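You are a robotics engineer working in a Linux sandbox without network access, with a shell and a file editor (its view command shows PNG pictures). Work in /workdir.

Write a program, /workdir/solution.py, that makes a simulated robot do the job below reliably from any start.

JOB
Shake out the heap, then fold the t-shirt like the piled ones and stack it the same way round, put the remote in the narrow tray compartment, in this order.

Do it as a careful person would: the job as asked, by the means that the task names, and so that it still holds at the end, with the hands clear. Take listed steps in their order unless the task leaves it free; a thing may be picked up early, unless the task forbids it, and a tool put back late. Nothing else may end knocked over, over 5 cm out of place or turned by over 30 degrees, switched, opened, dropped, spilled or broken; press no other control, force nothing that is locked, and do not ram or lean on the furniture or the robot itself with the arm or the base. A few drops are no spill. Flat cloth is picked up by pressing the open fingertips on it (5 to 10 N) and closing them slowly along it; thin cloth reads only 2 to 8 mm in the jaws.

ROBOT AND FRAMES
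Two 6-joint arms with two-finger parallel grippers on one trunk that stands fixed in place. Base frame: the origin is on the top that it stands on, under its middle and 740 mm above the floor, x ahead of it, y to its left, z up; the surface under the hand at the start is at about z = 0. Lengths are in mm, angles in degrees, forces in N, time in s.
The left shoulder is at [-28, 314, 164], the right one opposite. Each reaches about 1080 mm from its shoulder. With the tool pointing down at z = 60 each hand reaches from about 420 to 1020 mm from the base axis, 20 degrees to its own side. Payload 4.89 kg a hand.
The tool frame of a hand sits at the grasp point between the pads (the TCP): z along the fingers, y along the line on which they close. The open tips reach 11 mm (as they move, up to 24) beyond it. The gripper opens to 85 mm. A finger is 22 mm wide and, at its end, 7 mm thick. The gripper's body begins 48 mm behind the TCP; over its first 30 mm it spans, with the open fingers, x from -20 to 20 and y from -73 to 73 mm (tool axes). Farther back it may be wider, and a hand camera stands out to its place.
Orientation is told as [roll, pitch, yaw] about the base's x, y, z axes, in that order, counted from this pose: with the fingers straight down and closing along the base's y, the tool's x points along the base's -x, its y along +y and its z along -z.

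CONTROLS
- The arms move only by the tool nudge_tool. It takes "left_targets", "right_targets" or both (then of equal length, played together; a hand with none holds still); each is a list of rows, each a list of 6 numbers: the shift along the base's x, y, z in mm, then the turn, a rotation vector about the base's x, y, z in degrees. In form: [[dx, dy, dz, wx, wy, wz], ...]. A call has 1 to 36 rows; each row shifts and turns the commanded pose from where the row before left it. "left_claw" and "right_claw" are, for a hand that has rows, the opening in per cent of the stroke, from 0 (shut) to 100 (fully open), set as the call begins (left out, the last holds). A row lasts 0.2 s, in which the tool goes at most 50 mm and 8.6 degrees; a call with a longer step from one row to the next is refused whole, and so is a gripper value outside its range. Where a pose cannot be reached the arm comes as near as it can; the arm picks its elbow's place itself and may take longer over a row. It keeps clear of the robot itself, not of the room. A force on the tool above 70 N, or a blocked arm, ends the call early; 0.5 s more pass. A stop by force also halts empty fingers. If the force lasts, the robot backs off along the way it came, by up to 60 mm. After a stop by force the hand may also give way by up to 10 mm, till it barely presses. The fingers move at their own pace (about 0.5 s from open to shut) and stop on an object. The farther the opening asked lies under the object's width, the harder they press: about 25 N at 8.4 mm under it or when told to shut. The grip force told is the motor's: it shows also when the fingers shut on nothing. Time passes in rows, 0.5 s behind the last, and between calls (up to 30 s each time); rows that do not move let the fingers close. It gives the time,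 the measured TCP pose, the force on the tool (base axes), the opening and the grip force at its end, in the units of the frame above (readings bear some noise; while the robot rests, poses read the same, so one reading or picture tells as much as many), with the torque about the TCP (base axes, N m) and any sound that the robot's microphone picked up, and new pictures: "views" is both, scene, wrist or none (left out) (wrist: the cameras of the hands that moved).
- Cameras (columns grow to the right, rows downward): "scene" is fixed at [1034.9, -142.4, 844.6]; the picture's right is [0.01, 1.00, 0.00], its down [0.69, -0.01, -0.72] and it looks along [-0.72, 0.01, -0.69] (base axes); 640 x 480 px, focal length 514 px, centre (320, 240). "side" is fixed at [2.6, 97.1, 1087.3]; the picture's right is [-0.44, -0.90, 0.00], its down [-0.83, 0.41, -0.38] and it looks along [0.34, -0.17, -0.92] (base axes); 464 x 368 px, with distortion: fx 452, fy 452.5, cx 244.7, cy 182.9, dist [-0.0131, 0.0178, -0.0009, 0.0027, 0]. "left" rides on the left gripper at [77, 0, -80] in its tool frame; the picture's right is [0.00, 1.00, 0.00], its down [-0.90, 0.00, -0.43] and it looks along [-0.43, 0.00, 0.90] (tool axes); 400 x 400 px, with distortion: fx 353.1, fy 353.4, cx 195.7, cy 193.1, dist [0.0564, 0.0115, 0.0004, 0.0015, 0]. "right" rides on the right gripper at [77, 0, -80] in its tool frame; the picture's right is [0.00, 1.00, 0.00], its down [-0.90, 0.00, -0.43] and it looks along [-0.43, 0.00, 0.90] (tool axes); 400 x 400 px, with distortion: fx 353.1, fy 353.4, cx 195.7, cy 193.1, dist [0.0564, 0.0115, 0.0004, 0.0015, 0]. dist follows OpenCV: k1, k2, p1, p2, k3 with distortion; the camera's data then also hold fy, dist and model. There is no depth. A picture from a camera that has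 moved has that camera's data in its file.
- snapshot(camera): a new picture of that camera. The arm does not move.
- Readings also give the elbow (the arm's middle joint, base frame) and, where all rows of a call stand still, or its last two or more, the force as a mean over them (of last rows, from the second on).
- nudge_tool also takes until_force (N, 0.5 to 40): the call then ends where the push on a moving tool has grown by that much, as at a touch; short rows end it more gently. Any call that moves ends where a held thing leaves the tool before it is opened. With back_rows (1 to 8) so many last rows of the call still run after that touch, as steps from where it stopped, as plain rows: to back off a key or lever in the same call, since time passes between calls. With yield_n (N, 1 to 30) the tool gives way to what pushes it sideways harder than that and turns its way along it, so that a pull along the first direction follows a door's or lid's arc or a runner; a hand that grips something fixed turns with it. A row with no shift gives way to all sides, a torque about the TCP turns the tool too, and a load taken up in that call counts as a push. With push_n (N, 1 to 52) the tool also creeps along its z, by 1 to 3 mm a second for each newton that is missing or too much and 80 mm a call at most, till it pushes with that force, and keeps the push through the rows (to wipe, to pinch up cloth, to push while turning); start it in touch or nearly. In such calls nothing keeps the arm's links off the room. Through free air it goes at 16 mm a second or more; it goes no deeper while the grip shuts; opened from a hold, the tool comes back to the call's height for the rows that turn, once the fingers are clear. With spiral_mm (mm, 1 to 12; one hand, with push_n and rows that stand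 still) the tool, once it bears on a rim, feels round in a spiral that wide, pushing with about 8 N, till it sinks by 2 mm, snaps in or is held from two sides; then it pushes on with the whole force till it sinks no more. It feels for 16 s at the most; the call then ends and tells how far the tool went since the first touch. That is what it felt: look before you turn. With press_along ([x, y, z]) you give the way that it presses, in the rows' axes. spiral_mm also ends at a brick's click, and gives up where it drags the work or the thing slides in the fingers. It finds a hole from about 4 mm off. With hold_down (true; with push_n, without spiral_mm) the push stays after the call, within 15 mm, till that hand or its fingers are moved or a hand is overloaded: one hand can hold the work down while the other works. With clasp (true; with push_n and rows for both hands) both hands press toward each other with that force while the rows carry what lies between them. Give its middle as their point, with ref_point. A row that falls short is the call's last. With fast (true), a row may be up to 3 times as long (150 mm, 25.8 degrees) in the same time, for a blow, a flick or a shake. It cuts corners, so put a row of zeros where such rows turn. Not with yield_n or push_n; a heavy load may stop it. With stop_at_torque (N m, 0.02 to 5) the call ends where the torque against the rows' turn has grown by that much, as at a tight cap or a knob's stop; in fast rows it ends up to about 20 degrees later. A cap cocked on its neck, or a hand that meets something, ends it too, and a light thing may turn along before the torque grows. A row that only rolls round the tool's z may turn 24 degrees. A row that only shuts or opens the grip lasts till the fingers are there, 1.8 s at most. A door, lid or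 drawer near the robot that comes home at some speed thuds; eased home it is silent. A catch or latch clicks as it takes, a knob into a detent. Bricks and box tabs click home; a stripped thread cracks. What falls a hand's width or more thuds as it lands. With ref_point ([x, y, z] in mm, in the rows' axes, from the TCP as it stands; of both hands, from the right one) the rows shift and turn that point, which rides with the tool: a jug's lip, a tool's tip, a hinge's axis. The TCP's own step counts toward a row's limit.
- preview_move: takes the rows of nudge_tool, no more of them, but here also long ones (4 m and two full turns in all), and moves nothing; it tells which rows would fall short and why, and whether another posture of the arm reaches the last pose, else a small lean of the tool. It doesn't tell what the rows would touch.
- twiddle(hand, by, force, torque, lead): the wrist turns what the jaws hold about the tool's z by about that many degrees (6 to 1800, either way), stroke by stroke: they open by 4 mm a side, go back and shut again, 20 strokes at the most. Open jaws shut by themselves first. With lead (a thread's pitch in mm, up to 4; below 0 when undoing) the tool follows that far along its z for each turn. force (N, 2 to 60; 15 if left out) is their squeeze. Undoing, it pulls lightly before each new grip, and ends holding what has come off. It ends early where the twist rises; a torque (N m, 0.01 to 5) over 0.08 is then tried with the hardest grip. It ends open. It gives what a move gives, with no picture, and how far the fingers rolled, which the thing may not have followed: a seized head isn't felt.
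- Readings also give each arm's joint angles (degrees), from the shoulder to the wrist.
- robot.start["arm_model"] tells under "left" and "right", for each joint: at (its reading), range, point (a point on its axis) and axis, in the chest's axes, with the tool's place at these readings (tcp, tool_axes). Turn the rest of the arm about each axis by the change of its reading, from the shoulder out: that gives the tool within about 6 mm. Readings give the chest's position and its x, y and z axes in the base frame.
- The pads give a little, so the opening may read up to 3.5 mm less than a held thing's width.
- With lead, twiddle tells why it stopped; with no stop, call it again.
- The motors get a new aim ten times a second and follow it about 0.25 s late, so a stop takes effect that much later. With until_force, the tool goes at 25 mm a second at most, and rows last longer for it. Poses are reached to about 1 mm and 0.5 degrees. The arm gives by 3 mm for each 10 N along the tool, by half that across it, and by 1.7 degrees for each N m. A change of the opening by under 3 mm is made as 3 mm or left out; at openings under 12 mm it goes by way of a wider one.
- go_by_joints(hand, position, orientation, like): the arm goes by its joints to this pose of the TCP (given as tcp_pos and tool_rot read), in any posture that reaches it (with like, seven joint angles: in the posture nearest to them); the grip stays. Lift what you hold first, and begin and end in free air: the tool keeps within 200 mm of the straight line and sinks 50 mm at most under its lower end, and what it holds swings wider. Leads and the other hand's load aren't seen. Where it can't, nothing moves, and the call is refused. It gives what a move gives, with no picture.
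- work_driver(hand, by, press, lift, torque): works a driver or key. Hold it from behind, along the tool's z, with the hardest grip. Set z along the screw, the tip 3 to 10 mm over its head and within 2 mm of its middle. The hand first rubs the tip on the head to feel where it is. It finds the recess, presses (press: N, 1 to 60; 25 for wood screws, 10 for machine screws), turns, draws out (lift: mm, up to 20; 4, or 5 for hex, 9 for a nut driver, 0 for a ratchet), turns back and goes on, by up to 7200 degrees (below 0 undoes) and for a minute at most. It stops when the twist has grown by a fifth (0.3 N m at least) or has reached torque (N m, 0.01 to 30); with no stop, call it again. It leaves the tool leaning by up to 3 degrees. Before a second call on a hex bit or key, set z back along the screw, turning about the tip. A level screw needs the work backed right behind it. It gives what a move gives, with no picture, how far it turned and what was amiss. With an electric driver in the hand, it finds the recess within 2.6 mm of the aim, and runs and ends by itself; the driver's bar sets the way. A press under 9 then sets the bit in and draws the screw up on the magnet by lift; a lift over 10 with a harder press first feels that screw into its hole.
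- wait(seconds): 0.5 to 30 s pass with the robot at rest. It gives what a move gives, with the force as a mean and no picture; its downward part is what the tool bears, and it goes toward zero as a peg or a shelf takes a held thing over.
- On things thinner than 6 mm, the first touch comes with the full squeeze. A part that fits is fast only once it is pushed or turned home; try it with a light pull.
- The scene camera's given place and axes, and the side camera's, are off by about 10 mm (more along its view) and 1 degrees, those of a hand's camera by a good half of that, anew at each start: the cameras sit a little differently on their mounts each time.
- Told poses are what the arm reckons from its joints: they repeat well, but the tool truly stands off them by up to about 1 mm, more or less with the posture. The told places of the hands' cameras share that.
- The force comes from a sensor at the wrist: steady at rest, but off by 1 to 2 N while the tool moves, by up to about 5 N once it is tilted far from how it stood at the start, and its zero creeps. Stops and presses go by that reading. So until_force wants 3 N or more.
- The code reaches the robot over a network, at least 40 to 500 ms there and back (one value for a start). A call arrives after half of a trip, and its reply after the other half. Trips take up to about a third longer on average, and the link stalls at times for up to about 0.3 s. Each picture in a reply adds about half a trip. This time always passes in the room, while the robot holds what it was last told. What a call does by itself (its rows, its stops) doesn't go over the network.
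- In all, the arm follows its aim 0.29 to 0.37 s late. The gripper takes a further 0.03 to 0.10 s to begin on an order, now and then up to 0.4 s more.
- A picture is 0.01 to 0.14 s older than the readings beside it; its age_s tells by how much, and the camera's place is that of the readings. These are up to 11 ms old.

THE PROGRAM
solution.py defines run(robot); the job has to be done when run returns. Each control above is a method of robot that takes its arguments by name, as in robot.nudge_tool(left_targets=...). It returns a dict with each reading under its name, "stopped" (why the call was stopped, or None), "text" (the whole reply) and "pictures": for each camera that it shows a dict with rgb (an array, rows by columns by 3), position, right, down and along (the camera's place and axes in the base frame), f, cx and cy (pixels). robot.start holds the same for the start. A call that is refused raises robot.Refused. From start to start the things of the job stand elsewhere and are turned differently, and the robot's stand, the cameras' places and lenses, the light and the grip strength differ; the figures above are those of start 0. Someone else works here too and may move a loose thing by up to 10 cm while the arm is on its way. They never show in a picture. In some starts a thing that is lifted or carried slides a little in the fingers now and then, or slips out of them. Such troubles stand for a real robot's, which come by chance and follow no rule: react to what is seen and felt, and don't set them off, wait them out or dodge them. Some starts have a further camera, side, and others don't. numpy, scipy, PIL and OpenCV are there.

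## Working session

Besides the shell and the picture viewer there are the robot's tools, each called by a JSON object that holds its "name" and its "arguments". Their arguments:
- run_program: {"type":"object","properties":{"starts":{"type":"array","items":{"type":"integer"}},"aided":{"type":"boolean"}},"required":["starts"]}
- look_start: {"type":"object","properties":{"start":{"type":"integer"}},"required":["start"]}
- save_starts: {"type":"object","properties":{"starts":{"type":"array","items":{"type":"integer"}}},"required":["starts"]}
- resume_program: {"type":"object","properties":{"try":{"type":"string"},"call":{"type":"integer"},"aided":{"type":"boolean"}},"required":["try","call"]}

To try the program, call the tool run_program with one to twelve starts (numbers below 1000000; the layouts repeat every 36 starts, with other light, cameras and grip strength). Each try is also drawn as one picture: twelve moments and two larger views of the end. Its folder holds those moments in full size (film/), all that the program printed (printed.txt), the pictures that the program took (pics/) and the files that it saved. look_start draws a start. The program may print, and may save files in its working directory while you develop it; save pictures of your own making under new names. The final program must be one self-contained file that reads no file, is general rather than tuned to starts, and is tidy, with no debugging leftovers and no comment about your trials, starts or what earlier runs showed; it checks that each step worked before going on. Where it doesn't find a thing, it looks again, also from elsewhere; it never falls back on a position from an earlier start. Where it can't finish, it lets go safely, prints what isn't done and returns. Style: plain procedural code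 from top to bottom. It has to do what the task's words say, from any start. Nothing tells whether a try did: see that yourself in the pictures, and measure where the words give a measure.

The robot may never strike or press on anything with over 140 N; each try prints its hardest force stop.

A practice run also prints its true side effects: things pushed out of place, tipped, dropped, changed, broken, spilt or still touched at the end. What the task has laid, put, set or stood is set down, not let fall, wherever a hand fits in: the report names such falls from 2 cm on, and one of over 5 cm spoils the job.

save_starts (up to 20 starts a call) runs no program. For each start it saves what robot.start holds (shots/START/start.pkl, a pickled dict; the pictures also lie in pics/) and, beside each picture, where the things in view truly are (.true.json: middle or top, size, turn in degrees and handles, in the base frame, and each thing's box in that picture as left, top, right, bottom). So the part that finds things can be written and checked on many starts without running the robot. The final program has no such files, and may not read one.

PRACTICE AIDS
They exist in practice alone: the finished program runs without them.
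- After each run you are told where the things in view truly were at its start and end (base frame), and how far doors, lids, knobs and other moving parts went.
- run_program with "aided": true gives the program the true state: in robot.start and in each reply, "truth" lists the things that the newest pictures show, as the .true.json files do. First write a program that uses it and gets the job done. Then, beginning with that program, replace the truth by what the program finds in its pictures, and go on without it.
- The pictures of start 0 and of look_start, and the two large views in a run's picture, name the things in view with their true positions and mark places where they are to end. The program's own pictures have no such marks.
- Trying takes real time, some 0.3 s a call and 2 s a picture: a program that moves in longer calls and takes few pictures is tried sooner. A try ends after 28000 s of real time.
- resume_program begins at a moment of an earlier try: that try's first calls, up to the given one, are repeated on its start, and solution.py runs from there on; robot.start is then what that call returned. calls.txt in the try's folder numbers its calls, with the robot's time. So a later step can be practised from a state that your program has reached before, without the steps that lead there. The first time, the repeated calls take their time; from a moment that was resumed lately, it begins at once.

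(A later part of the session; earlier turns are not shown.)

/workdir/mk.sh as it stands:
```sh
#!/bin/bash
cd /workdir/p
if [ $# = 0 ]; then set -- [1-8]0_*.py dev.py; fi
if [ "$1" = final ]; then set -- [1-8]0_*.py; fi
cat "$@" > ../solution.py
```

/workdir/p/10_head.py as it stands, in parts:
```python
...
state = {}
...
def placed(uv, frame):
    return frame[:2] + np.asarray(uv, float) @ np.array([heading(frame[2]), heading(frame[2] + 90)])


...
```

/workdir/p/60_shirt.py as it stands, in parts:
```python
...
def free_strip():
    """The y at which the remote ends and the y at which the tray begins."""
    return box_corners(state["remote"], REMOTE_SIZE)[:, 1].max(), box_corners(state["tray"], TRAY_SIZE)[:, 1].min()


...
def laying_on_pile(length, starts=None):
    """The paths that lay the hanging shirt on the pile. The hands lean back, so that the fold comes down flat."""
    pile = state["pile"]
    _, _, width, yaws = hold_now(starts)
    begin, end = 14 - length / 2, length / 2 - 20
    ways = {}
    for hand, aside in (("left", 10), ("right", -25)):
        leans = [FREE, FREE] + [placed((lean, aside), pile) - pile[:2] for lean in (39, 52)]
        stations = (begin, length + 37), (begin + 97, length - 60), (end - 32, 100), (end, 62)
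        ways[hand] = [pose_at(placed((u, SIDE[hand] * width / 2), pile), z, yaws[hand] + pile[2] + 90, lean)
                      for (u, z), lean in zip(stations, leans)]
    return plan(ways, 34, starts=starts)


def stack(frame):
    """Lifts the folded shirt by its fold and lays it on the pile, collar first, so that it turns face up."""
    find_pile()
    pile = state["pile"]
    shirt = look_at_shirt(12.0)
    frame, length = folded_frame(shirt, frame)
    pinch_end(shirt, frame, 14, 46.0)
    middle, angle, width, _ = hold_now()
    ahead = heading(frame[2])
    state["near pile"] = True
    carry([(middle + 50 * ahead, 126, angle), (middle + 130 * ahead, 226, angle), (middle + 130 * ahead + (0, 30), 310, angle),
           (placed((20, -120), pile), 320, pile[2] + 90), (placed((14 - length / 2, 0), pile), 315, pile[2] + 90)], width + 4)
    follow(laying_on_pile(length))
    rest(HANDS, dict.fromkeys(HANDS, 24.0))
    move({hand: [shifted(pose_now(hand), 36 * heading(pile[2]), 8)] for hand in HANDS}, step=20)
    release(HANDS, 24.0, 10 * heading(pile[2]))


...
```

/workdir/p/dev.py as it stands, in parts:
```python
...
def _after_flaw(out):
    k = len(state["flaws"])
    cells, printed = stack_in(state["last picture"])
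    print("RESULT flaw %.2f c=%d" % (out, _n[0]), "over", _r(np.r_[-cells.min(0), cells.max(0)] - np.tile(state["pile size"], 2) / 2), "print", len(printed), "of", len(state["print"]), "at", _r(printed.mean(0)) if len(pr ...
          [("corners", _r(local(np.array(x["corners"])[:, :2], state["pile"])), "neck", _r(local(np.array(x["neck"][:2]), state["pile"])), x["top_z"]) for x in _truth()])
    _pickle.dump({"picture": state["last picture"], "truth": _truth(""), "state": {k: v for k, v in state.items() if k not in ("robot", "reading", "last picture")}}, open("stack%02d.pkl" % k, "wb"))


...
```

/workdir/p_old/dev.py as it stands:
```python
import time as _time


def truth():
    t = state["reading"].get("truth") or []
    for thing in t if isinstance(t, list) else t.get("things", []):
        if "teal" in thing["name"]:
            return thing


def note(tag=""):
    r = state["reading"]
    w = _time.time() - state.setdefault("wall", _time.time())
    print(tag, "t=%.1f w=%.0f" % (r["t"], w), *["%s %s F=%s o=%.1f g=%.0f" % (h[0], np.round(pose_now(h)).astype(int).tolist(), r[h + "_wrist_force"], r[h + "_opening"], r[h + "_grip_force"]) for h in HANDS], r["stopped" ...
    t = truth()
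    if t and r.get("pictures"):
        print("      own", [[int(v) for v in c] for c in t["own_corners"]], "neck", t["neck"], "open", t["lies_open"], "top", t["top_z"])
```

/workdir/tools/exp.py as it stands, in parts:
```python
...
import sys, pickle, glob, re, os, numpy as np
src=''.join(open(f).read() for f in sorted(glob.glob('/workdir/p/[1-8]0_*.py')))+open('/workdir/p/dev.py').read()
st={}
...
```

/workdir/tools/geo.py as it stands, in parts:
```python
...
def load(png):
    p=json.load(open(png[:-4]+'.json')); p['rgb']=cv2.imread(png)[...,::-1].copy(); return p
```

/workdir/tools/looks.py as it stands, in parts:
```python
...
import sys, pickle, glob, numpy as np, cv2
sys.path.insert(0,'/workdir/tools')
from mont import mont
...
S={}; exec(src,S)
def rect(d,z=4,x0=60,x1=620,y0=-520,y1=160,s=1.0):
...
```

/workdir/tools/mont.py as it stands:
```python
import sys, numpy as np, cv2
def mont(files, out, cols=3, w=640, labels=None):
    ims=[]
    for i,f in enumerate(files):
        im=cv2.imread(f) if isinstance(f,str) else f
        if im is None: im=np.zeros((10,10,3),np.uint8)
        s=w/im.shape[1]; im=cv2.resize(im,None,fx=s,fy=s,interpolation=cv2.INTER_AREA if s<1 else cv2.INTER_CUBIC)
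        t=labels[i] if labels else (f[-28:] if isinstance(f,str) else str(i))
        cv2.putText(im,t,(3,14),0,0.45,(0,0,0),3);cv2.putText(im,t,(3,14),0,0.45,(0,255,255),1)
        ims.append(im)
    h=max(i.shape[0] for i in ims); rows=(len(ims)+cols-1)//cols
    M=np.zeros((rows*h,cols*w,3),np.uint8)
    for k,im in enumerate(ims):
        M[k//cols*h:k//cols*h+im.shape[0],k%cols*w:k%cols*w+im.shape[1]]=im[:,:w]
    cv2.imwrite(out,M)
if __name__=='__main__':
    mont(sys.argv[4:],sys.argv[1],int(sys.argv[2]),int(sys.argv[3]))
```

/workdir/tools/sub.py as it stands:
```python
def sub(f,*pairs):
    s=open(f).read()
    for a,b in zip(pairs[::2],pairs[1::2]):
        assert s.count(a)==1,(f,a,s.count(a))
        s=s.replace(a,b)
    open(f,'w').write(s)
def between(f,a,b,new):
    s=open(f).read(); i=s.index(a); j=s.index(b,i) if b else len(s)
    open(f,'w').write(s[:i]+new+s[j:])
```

```bash
cd /workdir && cat runs/019_start14/log.txt | cut -c1-220; cat > tools/stacks.py <<'E'
import sys, pickle, glob, numpy as np, cv2
sys.path.insert(0,'/workdir/tools')
from looks import *
ims=[];lab=[]
for f in sys.argv[4:]:
    d=pickle.load(open(f,'rb')); d['truth']=[]
    c=d['state']['pile']; x0,y0,s=c[0]-160,c[1]-150,0.6
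    im=rect(d,58,x0,c[0]+180,y0,c[1]+150,s)
    b=S['box_corners'](c,np.array([229.,189]))
    cv2.polylines(im,[np.int32(np.c_[(b[:,1]-y0)/s,(b[:,0]-x0)/s])],True,(0,0,255),1)
    ims.append(im); lab.append(f.split('runs/')[-1].replace('_start','s').replace('.pkl',''))
mont(ims,sys.argv[1],int(sys.argv[3]),int(sys.argv[2]),lab)
E
python3 tools/stacks.py viz/a.png 500 2 runs/019_start14/stack*.pkl
```

```text
RESULT resumed 016_start14/look08.pkl 312.1 14:16:11
   TRAY c=2 pile [321.4 266.1  -1.3] [225. 184.] tray [353.3 261.4  -2.8] comp [488.2 254.8  -2.8]
      true [('narrow', [490.0, 256.0, 4.0], 87.0)] []
  LOOK 1         c=4 t=320 w=14 | l [450, 470, 281, -20, 0, 0] F=[0, 0, 0] o=85.2 g=0 | r [450, -165, 458, 0, 25, 0] F=[1, 1, 0] o=85.2 g=0 | 
      own [[551, -187, 6], [512, -126, 16], [507, -99, 12], [452, -146, 28]] neck [555, -158, 2] open 0.27 top 44.0
      area 38548 print 0
      BUNDLE [ 146.9 -160.3    0.2] size [230, 184] [[97, 90], [89, 82]] neck [[408, 1]]
  pinch True     c=8 t=331 w=76 | l [353, -95, 9, -90, 0, 12] F=[0, 0, 8] o=7.5 g=28 | r [364, -218, 12, 91, 0, -24] F=[-1, 2, 7] o=6.8 g=31 | 
  release        c=12 t=343 w=187 | l [454, 328, 70, -96, 52, 8] F=[0, 3, -1] o=24.0 g=0 | r [450, 199, 70, 84, 52, -27] F=[2, 3, 0] o=23.5 g=0 | 
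RESULT flaw 0.72 c=16 over [8, 7, 10, 12] print 1374 of 1476 at [20, -15] [('corners', [[114, 89], [-101, 94], [-95, -81], [106, -92]], 'neck', [-101, -2], 89.0)]
  laid           c=17 t=354 w=204 | l [432, 266, 458, 0, 25, 0] F=[0, 1, -1] o=85.2 g=0 | r [450, -480, 300, 40, 0, 0] F=[0, 1, 0] o=23.5 g=0 | 
      own [[267, 221, 50], [286, 340, 48], [273, 341, 47], [322, 275, 58]] neck [220, 266, 48] corners [[437, 353, 61], [223, 362, 53], [225, 187, 46], [425, 172, 68]] top 89.0 centre [342.0, 270.0, 63.0]
  pat            c=20 t=364 w=244 | l [450, 470, 281, -20, 0, 0] F=[0, 0, 0] o=85.2 g=0 | r [406, 219, 51, -1, 0, 0] F=[-1, 0, 4] o=60.0 g=0 | stopped in row 14 (right hand): the forc
  pat            c=23 t=371 w=275 | l [450, 470, 280, -20, 0, 0] F=[0, -1, 0] o=85.2 g=0 | r [408, 310, 48, -1, 0, 0] F=[-1, 0, 3] o=60.0 g=1 | 
  pat            c=26 t=378 w=310 | l [450, 470, 280, -20, 0, 0] F=[-1, 0, 0] o=85.2 g=0 | r [342, 267, 52, -1, 0, 0] F=[-1, 0, 3] o=60.0 g=0 | stopped in row 14 (right hand): the forc
RESULT flaw 0.70 c=29 over [6, 6, 14, 10] print 1358 of 1476 at [24, -16] [('corners', [[117, 89], [-98, 93], [-95, -82], [109, -91]], 'neck', [-99, -3], 87.0)]
  patted         c=30 t=387 w=327 | l [432, 266, 458, 0, 25, 0] F=[0, 1, 0] o=85.2 g=0 | r [449, -481, 299, 40, 0, 0] F=[0, 0, 0] o=59.5 g=0 | 
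      own [[267, 221, 50], [287, 340, 49], [275, 341, 47], [323, 274, 56]] neck [222, 265, 48] corners [[440, 352, 55], [226, 361, 55], [225, 186, 46], [428, 173, 64]] top 87.0 centre [343.0, 269.0, 61.0]
  TAKE OFF       c=30 t=387 w=327 | l [432, 266, 458, 0, 25, 0] F=[0, 1, 0] o=85.2 g=0 | r [449, -481, 299, 40, 0, 0] F=[0, 0, 0] o=59.5 g=0 | 
  pinch True     c=36 t=403 w=387 | l [450, 470, 280, -20, 0, 0] F=[0, 0, 0] o=85.2 g=0 | r [266, 267, 55, -1, 35, -1] F=[1, 1, 4] o=4.5 g=38 | 
  release        c=39 t=418 w=477 | l [450, 470, 280, -20, 0, 0] F=[0, 0, 0] o=85.2 g=0 | r [329, 19, 14, -1, 13, 0] F=[0, -1, 2] o=4.5 g=38 | 
  LOOK 2         c=43 t=425 w=500 | l [450, 470, 280, -20, 0, 0] F=[0, 0, 0] o=85.2 g=0 | r [451, -166, 458, 0, 25, 0] F=[0, 1, 1] o=85.2 g=0 | 
      own [[308, -318, 11], [401, -318, 14], [274, -165, 14], [335, -31, 19]] neck [288, 16, 17] open 0.31 top 62.0
      area 41168 print 324
   TRAY c=45 pile [321.5 265.4  -1.2] [225. 186.] tray [353.4 261.7  -2.7] comp [488.3 255.4  -2.7]
      true [('narrow', [490.0, 256.0, 4.0], 87.0)] []
RESULT 14:24:35
```

View /workdir/viz/a.png

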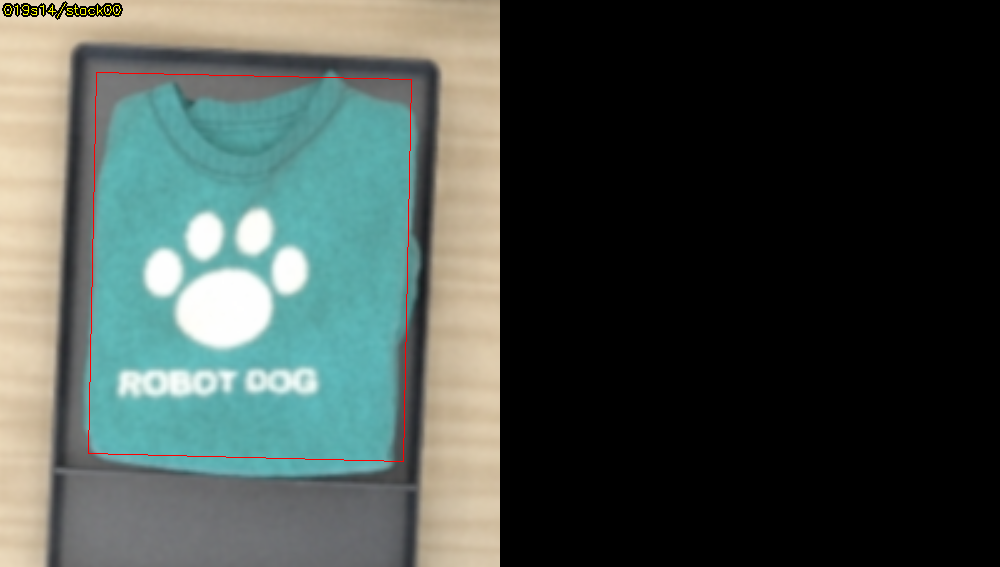

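View /workdir/runs/019_start14/film.png

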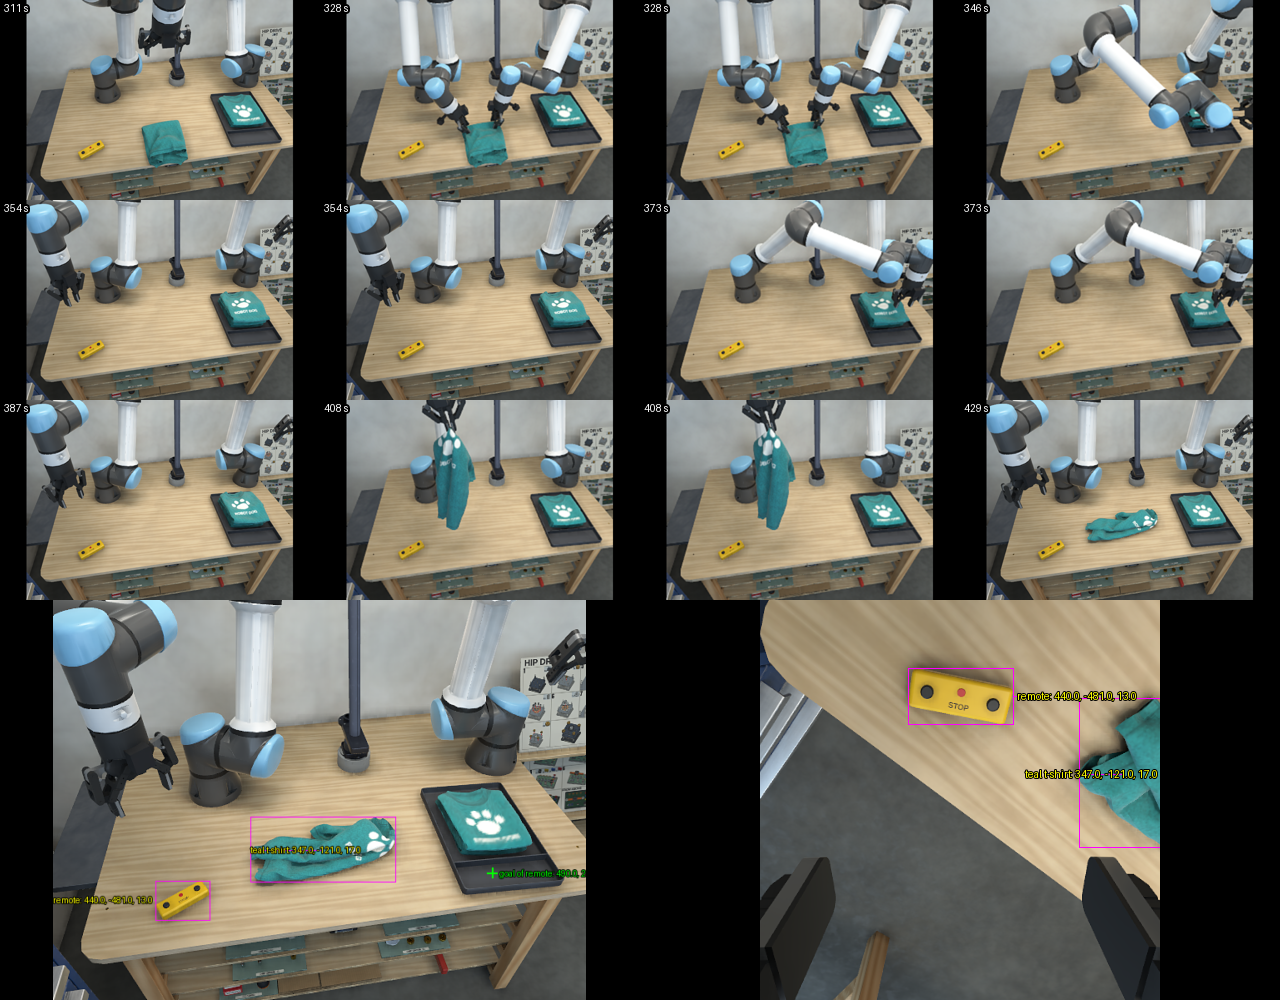

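```bash
cd /workdir && python3 - <<'E'
import sys; sys.path.insert(0,'/workdir/tools')
from sub import sub
sub('/workdir/p/60_shirt.py','begin, end = 14 - length / 2, length / 2 - 20','begin, end = 12 - length / 2, length / 2 - 22','placed((14 - length / 2, 0), pile)','placed((12 - length / 2, 0), pile)')
sub('/workdir/p/dev.py','''    k = len(state["flaws"])
''','''    k = state["stacks"] = state.get("stacks", 0) + 1
''')
E
./mk.sh && timeout 500 python3 tools/mock.py 0 2/look06 2/look06 2/look07 2/look08 2/look09 2>&1 | head -3
```

```text
  !! call 66 {'left table': (17, array([ 190., -108.,   23.]))}
  !! call 67 {'left table': (17, array([ 190., -108.,   23.]))}
RESULT flaw 1.14 c=87 over [-8, -4, -2, -4] print 1243 of 1243 at [37, -6] []
```

{"name": "run_program", "arguments": {"starts": [24,25,26,27,28,29,30,31,32,33,34,35], "aided": true}}

```text
start 24: the program ran to its end; ended at 653 s after 260 calls; force stops 0; side effects: none; picture: runs/020_start24/film.png
truly, at the start (base frame, mm): teal t-shirt middle [353.0, -186.0, 32.0], its own corners (two of the hem, then the upper outer ends) [[268.0, -201.0, 2.0], [345.0, -182.0, 1.0], [401.0, -284.0, 1.0], [296.0, -112.0, 1.0]], the middle of its top edge [443.0, -213.0, 2.0], 20% lying open; remote middle [433.0, -506.0, 13.0], turned 67.0 degrees; narrow tray compartment top [459.0, 224.0, 4.0], turned 92.0 degrees; show tray middle [324.0, 219.0, 12.0], turned 92.0 degrees; folded t-shirt middle [290.0, 221.0, 35.0], turned 93.0 degrees
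truly, at the end (base frame, mm): teal t-shirt middle [309.0, 224.0, 64.0], its own corners (two of the hem, then the upper outer ends) [[259.0, 190.0, 47.0], [250.0, 272.0, 48.0], [252.0, 283.0, 58.0], [250.0, 167.0, 46.0]], the middle of its top edge [184.0, 225.0, 47.0], 28% lying open; remote middle [460.0, 224.0, 17.0], turned 92.0 degrees; narrow tray compartment top [459.0, 224.0, 4.0], turned 92.0 degrees; folded t-shirt middle [290.0, 221.0, 35.0], turned 93.0 degrees; show tray middle [325.0, 220.0, 12.0], turned 92.0 degrees; folded t-shirt middle [280.0, 217.0, 14.0], turned 91.0 degrees
RESULT flaw 0.85 c=240 over [3, -2, 14, 12] print 1422 of 1455 at [11, -6] [('corners', [[115, -80], [111, 87], [-96, 95], [-100, -83]], 'neck', [-108, 10], 90.0)]
Done.

start 25: the program ran to its end; ended at 578 s after 233 calls; force stops 0; side effects: none; picture: runs/020_start25/film.png
truly, at the start (base frame, mm): teal t-shirt middle [349.0, -181.0, 32.0], its own corners (two of the hem, then the upper outer ends) [[359.0, -138.0, 1.0], [378.0, -187.0, 2.0], [361.0, -294.0, 1.0], [295.0, -143.0, 1.0]], the middle of its top edge [347.0, -216.0, 43.0], 19% lying open; remote middle [459.0, -483.0, 13.0], turned 54.0 degrees; narrow tray compartment top [454.0, 228.0, 4.0], turned 79.0 degrees
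truly, at the end (base frame, mm): teal t-shirt middle [309.0, 264.0, 62.0], its own corners (two of the hem, then the upper outer ends) [[236.0, 238.0, 47.0], [285.0, 312.0, 54.0], [258.0, 335.0, 47.0], [277.0, 314.0, 50.0]], the middle of its top edge [180.0, 284.0, 47.0], 29% lying open; remote middle [454.0, 227.0, 17.0], turned 79.0 degrees; narrow tray compartment top [454.0, 228.0, 4.0], turned 79.0 degrees; folded t-shirt middle [289.0, 262.0, 35.0], turned 80.0 degrees; show tray middle [322.0, 253.0, 12.0], turned 79.0 degrees; folded t-shirt middle [282.0, 268.0, 14.0], turned 78.0 degrees
Setback in folding and stacking the shirt: the arms have no room for a move
RESULT flaw 0.77 c=213 over [11, 0, 15, 6] print 1467 of 1383 at [14, -9] [('corners', [[124, 81], [-106, 93], [-106, -86], [116, -81]], 'neck', [-112, 5], 84.0)]
Done.

start 26: the program ran to its end; ended at 363 s after 155 calls; force stops 0; side effects: none; picture: runs/020_start26/film.png
truly, at the start (base frame, mm): teal t-shirt middle [351.0, -204.0, 32.0], its own corners (two of the hem, then the upper outer ends) [[436.0, -189.0, 2.0], [359.0, -209.0, 1.0], [303.0, -106.0, 1.0], [408.0, -278.0, 1.0]], the middle of its top edge [261.0, -177.0, 2.0], 20% lying open; remote middle [469.0, -538.0, 13.0], turned 121.0 degrees; narrow tray compartment top [466.0, 241.0, 4.0], turned 84.0 degrees
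truly, at the end (base frame, mm): teal t-shirt middle [319.0, 261.0, 62.0], its own corners (two of the hem, then the upper outer ends) [[218.0, 196.0, 53.0], [259.0, 296.0, 50.0], [266.0, 343.0, 48.0], [295.0, 280.0, 60.0]], the middle of its top edge [199.0, 256.0, 47.0], 28% lying open; remote middle [468.0, 242.0, 17.0], turned 84.0 degrees; narrow tray compartment top [466.0, 241.0, 4.0], turned 84.0 degrees; folded t-shirt middle [299.0, 261.0, 35.0], turned 85.0 degrees; show tray middle [332.0, 254.0, 12.0], turned 84.0 degrees; folded t-shirt middle [291.0, 264.0, 14.0], turned 83.0 degrees
RESULT flaw 0.75 c=135 over [5, 13, 12, 6] print 1464 of 1396 at [28, -12] [('corners', [[108, -84], [116, 87], [-101, 85], [-88, -98]], 'neck', [-100, -11], 82.0)]
Done.

start 27: the program ran to its end; ended at 678 s after 285 calls; force stops 0; side effects: none; picture: runs/020_start27/film.png
truly, at the start (base frame, mm): teal t-shirt middle [355.0, -209.0, 32.0], its own corners (two of the hem, then the upper outer ends) [[345.0, -252.0, 1.0], [326.0, -203.0, 2.0], [343.0, -96.0, 1.0], [409.0, -247.0, 1.0]], the middle of its top edge [357.0, -174.0, 43.0], 19% lying open; remote middle [445.0, -525.0, 13.0], turned 130.0 degrees; narrow tray compartment top [482.0, 196.0, 4.0], turned 84.0 degrees; shop rag middle [717.0, -972.0, 221.0], its own corners [[606.0, -858.0, 221.0], [601.0, -1076.0, 221.0], [821.0, -1082.0, 221.0], [826.0, -864.0, 221.0]], 100% lying open
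truly, at the end (base frame, mm): teal t-shirt middle [282.0, -196.0, 11.0], its own corners (two of the hem, then the upper outer ends) [[238.0, -389.0, 2.0], [185.0, -274.0, 2.0], [252.0, 50.0, 20.0], [296.0, -386.0, 11.0]], the middle of its top edge [222.0, -142.0, 4.0], 39% lying open; remote middle [445.0, -525.0, 13.0], turned 130.0 degrees; narrow tray compartment top [482.0, 196.0, 4.0], turned 84.0 degrees; folded t-shirt middle [314.0, 216.0, 35.0], turned 85.0 degrees; show tray middle [348.0, 210.0, 12.0], turned 84.0 degrees; folded t-shirt middle [307.0, 219.0, 14.0], turned 83.0 degrees
Setback in folding and stacking the shirt: the arms have no room for a move
RESULT flaw 1.35 c=151 over [11, 2, 13, 27] print 1416 of 1566 at [11, 4] [('corners', [[112, 87], [-83, 110], [-108, -73], [113, -84]], 'neck', [-110, 5], 85.0)]
Setback in folding and stacking the shirt: a move fell short: out of reach
Setback in folding and stacking the shirt: the folded shirt has not the size of those on the pile
Setback in folding and stacking the shirt: the shirt would not lie flat
Not done: folding and stacking the shirt, putting the remote in the tray

start 28: the program ran to its end; ended at 455 s after 185 calls; force stops 0; side effects: none; picture: runs/020_start28/film.png
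truly, at the start (base frame, mm): teal t-shirt middle [353.0, -186.0, 32.0], its own corners (two of the hem, then the upper outer ends) [[268.0, -201.0, 2.0], [345.0, -182.0, 1.0], [401.0, -284.0, 1.0], [296.0, -112.0, 1.0]], the middle of its top edge [443.0, -213.0, 2.0], 20% lying open; remote middle [406.0, -526.0, 13.0], turned 79.0 degrees; narrow tray compartment top [447.0, 177.0, 4.0], turned 68.0 degrees; shop rag middle [717.0, -972.0, 221.0], its own corners [[606.0, -858.0, 221.0], [601.0, -1076.0, 221.0], [821.0, -1082.0, 221.0], [826.0, -864.0, 221.0]], 100% lying open; show tray middle [322.0, 228.0, 12.0], turned 68.0 degrees
truly, at the end (base frame, mm): teal t-shirt middle [308.0, 236.0, 59.0], its own corners (two of the hem, then the upper outer ends) [[214.0, 207.0, 47.0], [273.0, 327.0, 51.0], [248.0, 251.0, 53.0], [292.0, 271.0, 53.0]], the middle of its top edge [180.0, 260.0, 47.0], 32% lying open; remote middle [448.0, 177.0, 17.0], turned 68.0 degrees; narrow tray compartment top [447.0, 177.0, 4.0], turned 68.0 degrees; folded t-shirt middle [291.0, 243.0, 35.0], turned 69.0 degrees; folded t-shirt middle [285.0, 241.0, 14.0], turned 67.0 degrees; show tray middle [322.0, 228.0, 12.0], turned 68.0 degrees
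Setback in folding and stacking the shirt: a move fell short: out of reach
RESULT flaw 1.01 c=165 over [12, 14, 12, 20] print 1550 of 1471 at [17, -12] [('corners', [[109, 90], [-105, 87], [-92, -105], [117, -80]], 'neck', [-112, -22], 79.0)]
Done.

start 29: the program ran to its end; ended at 373 s after 166 calls; force stops 0; side effects: none; picture: runs/020_start29/film.png
truly, at the start (base frame, mm): teal t-shirt middle [351.0, -204.0, 32.0], its own corners (two of the hem, then the upper outer ends) [[436.0, -189.0, 2.0], [359.0, -209.0, 1.0], [303.0, -106.0, 1.0], [408.0, -278.0, 1.0]], the middle of its top edge [261.0, -177.0, 2.0], 20% lying open; remote middle [484.0, -449.0, 13.0], turned 89.0 degrees; narrow tray compartment top [483.0, 209.0, 4.0], turned 91.0 degrees; folded t-shirt middle [314.0, 209.0, 35.0], turned 92.0 degrees; show tray middle [348.0, 207.0, 12.0], turned 91.0 degrees; folded t-shirt middle [305.0, 207.0, 14.0], turned 90.0 degrees
truly, at the end (base frame, mm): teal t-shirt middle [338.0, 214.0, 61.0], its own corners (two of the hem, then the upper outer ends) [[276.0, 172.0, 47.0], [281.0, 260.0, 50.0], [265.0, 258.0, 47.0], [276.0, 168.0, 48.0]], the middle of its top edge [214.0, 214.0, 50.0], 28% lying open; remote middle [482.0, 208.0, 17.0], turned 90.0 degrees; narrow tray compartment top [483.0, 209.0, 4.0], turned 91.0 degrees; folded t-shirt middle [314.0, 209.0, 35.0], turned 92.0 degrees; show tray middle [348.0, 207.0, 12.0], turned 91.0 degrees; folded t-shirt middle [305.0, 207.0, 14.0], turned 90.0 degrees
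RESULT flaw 0.78 c=146 over [-1, 0, 16, 15] print 1449 of 1397 at [19, -9] [('corners', [[118, 83], [-96, 97], [-100, -77], [110, -87]], 'neck', [-100, 6], 85.0)]
Done.

start 30: the program ran to its end; ended at 568 s after 201 calls; force stops 0; side effects: none; picture: runs/020_start30/film.png
truly, at the start (base frame, mm): teal t-shirt middle [355.0, -209.0, 32.0], its own corners (two of the hem, then the upper outer ends) [[345.0, -252.0, 1.0], [326.0, -203.0, 2.0], [343.0, -96.0, 1.0], [409.0, -247.0, 1.0]], the middle of its top edge [357.0, -174.0, 43.0], 19% lying open; remote middle [411.0, -520.0, 13.0], turned 109.0 degrees; narrow tray compartment top [473.0, 235.0, 4.0], turned 99.0 degrees; folded t-shirt middle [306.0, 213.0, 35.0], turned 99.0 degrees; show tray middle [340.0, 216.0, 12.0], turned 99.0 degrees; folded t-shirt middle [297.0, 204.0, 14.0], turned 98.0 degrees
truly, at the end (base frame, mm): teal t-shirt middle [318.0, 217.0, 60.0], its own corners (two of the hem, then the upper outer ends) [[303.0, 137.0, 53.0], [270.0, 243.0, 47.0], [247.0, 205.0, 57.0], [282.0, 154.0, 53.0]], the middle of its top edge [185.0, 185.0, 43.0], 31% lying open; remote middle [475.0, 238.0, 17.0], turned 99.0 degrees; narrow tray compartment top [473.0, 235.0, 4.0], turned 99.0 degrees; folded t-shirt middle [306.0, 213.0, 35.0], turned 99.0 degrees; show tray middle [340.0, 216.0, 12.0], turned 99.0 degrees; folded t-shirt middle [297.0, 204.0, 14.0], turned 98.0 degrees
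Setback in folding and stacking the shirt: the arms have no room for a move
RESULT flaw 0.71 c=181 over [14, 5, 10, 14] print 1447 of 1349 at [1, 3] [('corners', [[110, -82], [112, 86], [-109, 100], [-117, -84]], 'neck', [-126, -6], 81.0)]
Done.

start 31: the program ran to its end; ended at 597 s after 229 calls; force stops 0; side effects: none; picture: runs/020_start31/film.png
truly, at the start (base frame, mm): teal t-shirt middle [353.0, -186.0, 32.0], its own corners (two of the hem, then the upper outer ends) [[268.0, -201.0, 2.0], [345.0, -182.0, 1.0], [401.0, -284.0, 1.0], [296.0, -112.0, 1.0]], the middle of its top edge [443.0, -213.0, 2.0], 20% lying open; remote middle [442.0, -505.0, 13.0], turned 110.0 degrees; narrow tray compartment top [471.0, 246.0, 4.0], turned 80.0 degrees; shop rag middle [717.0, -972.0, 221.0], its own corners [[606.0, -858.0, 221.0], [601.0, -1076.0, 221.0], [821.0, -1082.0, 221.0], [826.0, -864.0, 221.0]], 100% lying open
truly, at the end (base frame, mm): teal t-shirt middle [326.0, -184.0, 6.0], its own corners (two of the hem, then the upper outer ends) [[388.0, 1.0, 2.0], [175.0, -10.0, 8.0], [221.0, -328.0, 9.0], [574.0, -182.0, -11.0]], the middle of its top edge [377.0, -354.0, 2.0], 82% lying open; remote middle [442.0, -505.0, 13.0], turned 110.0 degrees; narrow tray compartment top [471.0, 246.0, 4.0], turned 80.0 degrees; folded t-shirt middle [305.0, 280.0, 35.0], turned 80.0 degrees; show tray middle [338.0, 271.0, 12.0], turned 80.0 degrees; folded t-shirt middle [298.0, 285.0, 14.0], turned 79.0 degrees
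Setback in folding and stacking the shirt: the shirt would not lie flat
Not done: folding and stacking the shirt, putting the remote in the tray

start 32: the program ran to its end; ended at 603 s after 237 calls; force stops 0; side effects: none; picture: runs/020_start32/film.png
truly, at the start (base frame, mm): teal t-shirt middle [349.0, -181.0, 32.0], its own corners (two of the hem, then the upper outer ends) [[359.0, -138.0, 1.0], [378.0, -187.0, 2.0], [361.0, -294.0, 1.0], [295.0, -143.0, 1.0]], the middle of its top edge [347.0, -216.0, 43.0], 19% lying open; remote middle [490.0, -524.0, 13.0], turned 72.0 degrees; narrow tray compartment top [450.0, 199.0, 4.0], turned 78.0 degrees; shop rag middle [717.0, -972.0, 221.0], its own corners [[606.0, -858.0, 221.0], [601.0, -1076.0, 221.0], [821.0, -1082.0, 221.0], [826.0, -864.0, 221.0]], 100% lying open; show tray middle [318.0, 227.0, 12.0], turned 78.0 degrees; folded t-shirt middle [285.0, 236.0, 35.0], turned 79.0 degrees
truly, at the end (base frame, mm): teal t-shirt middle [308.0, -230.0, 7.0], its own corners (two of the hem, then the upper outer ends) [[187.0, -45.0, 9.0], [397.0, -27.0, 2.0], [534.0, -269.0, 1.0], [255.0, -363.0, 17.0]], the middle of its top edge [323.0, -416.0, 2.0], 74% lying open; remote middle [490.0, -524.0, 13.0], turned 72.0 degrees; narrow tray compartment top [450.0, 199.0, 4.0], turned 78.0 degrees; folded t-shirt middle [285.0, 236.0, 35.0], turned 79.0 degrees; show tray middle [318.0, 227.0, 12.0], turned 78.0 degrees; folded t-shirt middle [278.0, 241.0, 14.0], turned 78.0 degrees
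Setback in folding and stacking the shirt: the shirt would not lie flat
Not done: folding and stacking the shirt, putting the remote in the tray

start 33: the program ran to its end; ended at 514 s after 205 calls; force stops 0; side effects: none; picture: runs/020_start33/film.png
truly, at the start (base frame, mm): teal t-shirt middle [355.0, -209.0, 32.0], its own corners (two of the hem, then the upper outer ends) [[345.0, -252.0, 1.0], [326.0, -203.0, 2.0], [343.0, -96.0, 1.0], [409.0, -247.0, 1.0]], the middle of its top edge [357.0, -174.0, 43.0], 19% lying open; remote middle [487.0, -488.0, 13.0], turned 63.0 degrees; narrow tray compartment top [462.0, 234.0, 4.0], turned 89.0 degrees; show tray middle [327.0, 237.0, 12.0], turned 89.0 degrees; folded t-shirt middle [293.0, 240.0, 35.0], turned 90.0 degrees
truly, at the end (base frame, mm): teal t-shirt middle [312.0, 234.0, 61.0], its own corners (two of the hem, then the upper outer ends) [[230.0, 157.0, 47.0], [227.0, 286.0, 49.0], [288.0, 235.0, 50.0], [243.0, 200.0, 59.0]], the middle of its top edge [188.0, 237.0, 47.0], 30% lying open; remote middle [463.0, 234.0, 17.0], turned 89.0 degrees; narrow tray compartment top [462.0, 234.0, 4.0], turned 89.0 degrees; folded t-shirt middle [293.0, 240.0, 35.0], turned 90.0 degrees; show tray middle [327.0, 237.0, 12.0], turned 89.0 degrees; folded t-shirt middle [285.0, 239.0, 14.0], turned 88.0 degrees
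RESULT flaw 0.90 c=185 over [12, 18, 8, 6] print 1435 of 1520 at [25, -5] [('corners', [[107, -93], [109, 93], [-102, 87], [-83, -103]], 'neck', [-107, -1], 84.0)]
Done.

start 34: the program ran to its end; ended at 394 s after 162 calls; force stops 0; side effects: none; picture: runs/020_start34/film.png
truly, at the start (base frame, mm): teal t-shirt middle [351.0, -204.0, 32.0], its own corners (two of the hem, then the upper outer ends) [[436.0, -189.0, 2.0], [359.0, -209.0, 1.0], [303.0, -106.0, 1.0], [408.0, -278.0, 1.0]], the middle of its top edge [261.0, -177.0, 2.0], 20% lying open; remote middle [399.0, -544.0, 13.0], turned 120.0 degrees; narrow tray compartment top [463.0, 223.0, 4.0], turned 77.0 degrees; shop rag middle [717.0, -972.0, 221.0], its own corners [[606.0, -858.0, 221.0], [601.0, -1076.0, 221.0], [821.0, -1082.0, 221.0], [826.0, -864.0, 221.0]], 100% lying open; folded t-shirt middle [299.0, 264.0, 35.0], turned 78.0 degrees; show tray middle [331.0, 254.0, 12.0], turned 77.0 degrees; folded t-shirt middle [292.0, 268.0, 14.0], turned 76.0 degrees
truly, at the end (base frame, mm): teal t-shirt middle [312.0, 266.0, 60.0], its own corners (two of the hem, then the upper outer ends) [[206.0, 203.0, 49.0], [260.0, 310.0, 48.0], [278.0, 372.0, 47.0], [282.0, 292.0, 61.0]], the middle of its top edge [198.0, 277.0, 47.0], 30% lying open; remote middle [462.0, 224.0, 17.0], turned 77.0 degrees; narrow tray compartment top [463.0, 223.0, 4.0], turned 77.0 degrees; folded t-shirt middle [299.0, 264.0, 35.0], turned 78.0 degrees; show tray middle [331.0, 254.0, 12.0], turned 77.0 degrees; folded t-shirt middle [292.0, 268.0, 14.0], turned 76.0 degrees
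RESULT flaw 0.87 c=131 over [9, 16, 6, 17] print 1422 of 1421 at [20, -8] [('corners', [[113, 90], [-105, 80], [-88, -104], [98, -95]], 'neck', [-103, -7], 86.0)]
Done.

start 35: the program ran to its end; ended at 407 s after 168 calls; force stops 0; side effects: none; picture: runs/020_start35/film.png
truly, at the start (base frame, mm): teal t-shirt middle [353.0, -186.0, 32.0], its own corners (two of the hem, then the upper outer ends) [[268.0, -201.0, 2.0], [345.0, -182.0, 1.0], [401.0, -284.0, 1.0], [296.0, -112.0, 1.0]], the middle of its top edge [443.0, -213.0, 2.0], 20% lying open; remote middle [489.0, -539.0, 13.0], turned 100.0 degrees; narrow tray compartment top [486.0, 280.0, 4.0], turned 86.0 degrees
truly, at the end (base frame, mm): teal t-shirt middle [330.0, 288.0, 62.0], its own corners (two of the hem, then the upper outer ends) [[270.0, 218.0, 51.0], [294.0, 310.0, 47.0], [291.0, 297.0, 50.0], [250.0, 236.0, 47.0]], the middle of its top edge [237.0, 302.0, 49.0], 29% lying open; remote middle [489.0, 281.0, 17.0], turned 86.0 degrees; narrow tray compartment top [487.0, 280.0, 4.0], turned 86.0 degrees; folded t-shirt middle [318.0, 295.0, 35.0], turned 86.0 degrees; show tray middle [352.0, 290.0, 12.0], turned 86.0 degrees; folded t-shirt middle [311.0, 297.0, 14.0], turned 85.0 degrees
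Setback in folding and stacking the shirt: the arms have no room for a move
RESULT flaw 0.82 c=148 over [13, 13, 11, 7] print 1430 of 1465 at [11, -3] [('corners', [[110, 83], [-92, 93], [-116, -86], [108, -84]], 'neck', [-84, 3], 85.0)]
Done.
```

```bash
cd /workdir && python3 tools/stacks.py viz/a.png 380 5 runs/020_start*/stack*.pkl && python3 tools/looks.py viz/b.png 200 10 runs/020_start{24,25,27,30} && python3 tools/looks.py viz/c.png 200 10 runs/020_start{31,32,33,28}; for s in 24 25 26 27 28 29 30 31 32 33 34 35; do echo -n "$s: "; grep -oE "HOLD (\('[a-z ]+'|None)|Setback.*|FOLD SIDE 1|pinch False" runs/020_start$s/log.txt | sed "s/HOLD //; s/('//; s/'//; s/Setback in folding and stacking the shirt/SB/" | tr '\n' ','; echo; done
```

```text
24: None,ends,corners,hem and sleeve,hem and sleeve,corners,hem and sleeve,corners,hem and sleeve,hem,sleeve and hem,hem,FOLD SIDE 1,
25: None,ends,corners,hem and sleeve,hem,hem and sleeve,hem,sleeve and hem,hem,SB: the arms have no room for a move,sleeve and hem,hem,FOLD SIDE 1,
26: None,ends,hem and sleeve,hem,FOLD SIDE 1,
27: None,ends,corners,hem,SB: the arms have no room for a move,sleeve and hem,hem,FOLD SIDE 1,None,ends,SB: a move fell short: out of reach,None,ends,corners,hem,FOLD SIDE 1,SB: the folded shirt has not the size of those on the pile,None,None,SB: the shirt would not lie flat,
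28: None,ends,corners,sleeve and hem,hem,SB: a move fell short: out of reach,sleeve and hem,hem,FOLD SIDE 1,
29: None,ends,hem and sleeve,hem,FOLD SIDE 1,
30: None,ends,corners,corners,sleeve and hem,hem,SB: the arms have no room for a move,sleeve and hem,hem,FOLD SIDE 1,
31: None,ends,corners,hem and sleeve,hem and sleeve,corners,hem and sleeve,corners,sleeve and hem,corners,hem and sleeve,corners,hem and sleeve,corners,SB: the shirt would not lie flat,
32: None,ends,corners,hem and sleeve,hem,hem and sleeve,corners,sleeve and hem,corners,hem and sleeve,corners,sleeve and hem,corners,hem and sleeve,SB: the shirt would not lie flat,
33: None,ends,corners,corners,None,ends,hem and sleeve,hem,FOLD SIDE 1,
34: None,ends,hem and sleeve,hem,FOLD SIDE 1,
35: None,ends,sleeve and hem,hem,SB: the arms have no room for a move,sleeve and hem,hem,FOLD SIDE 1,
```

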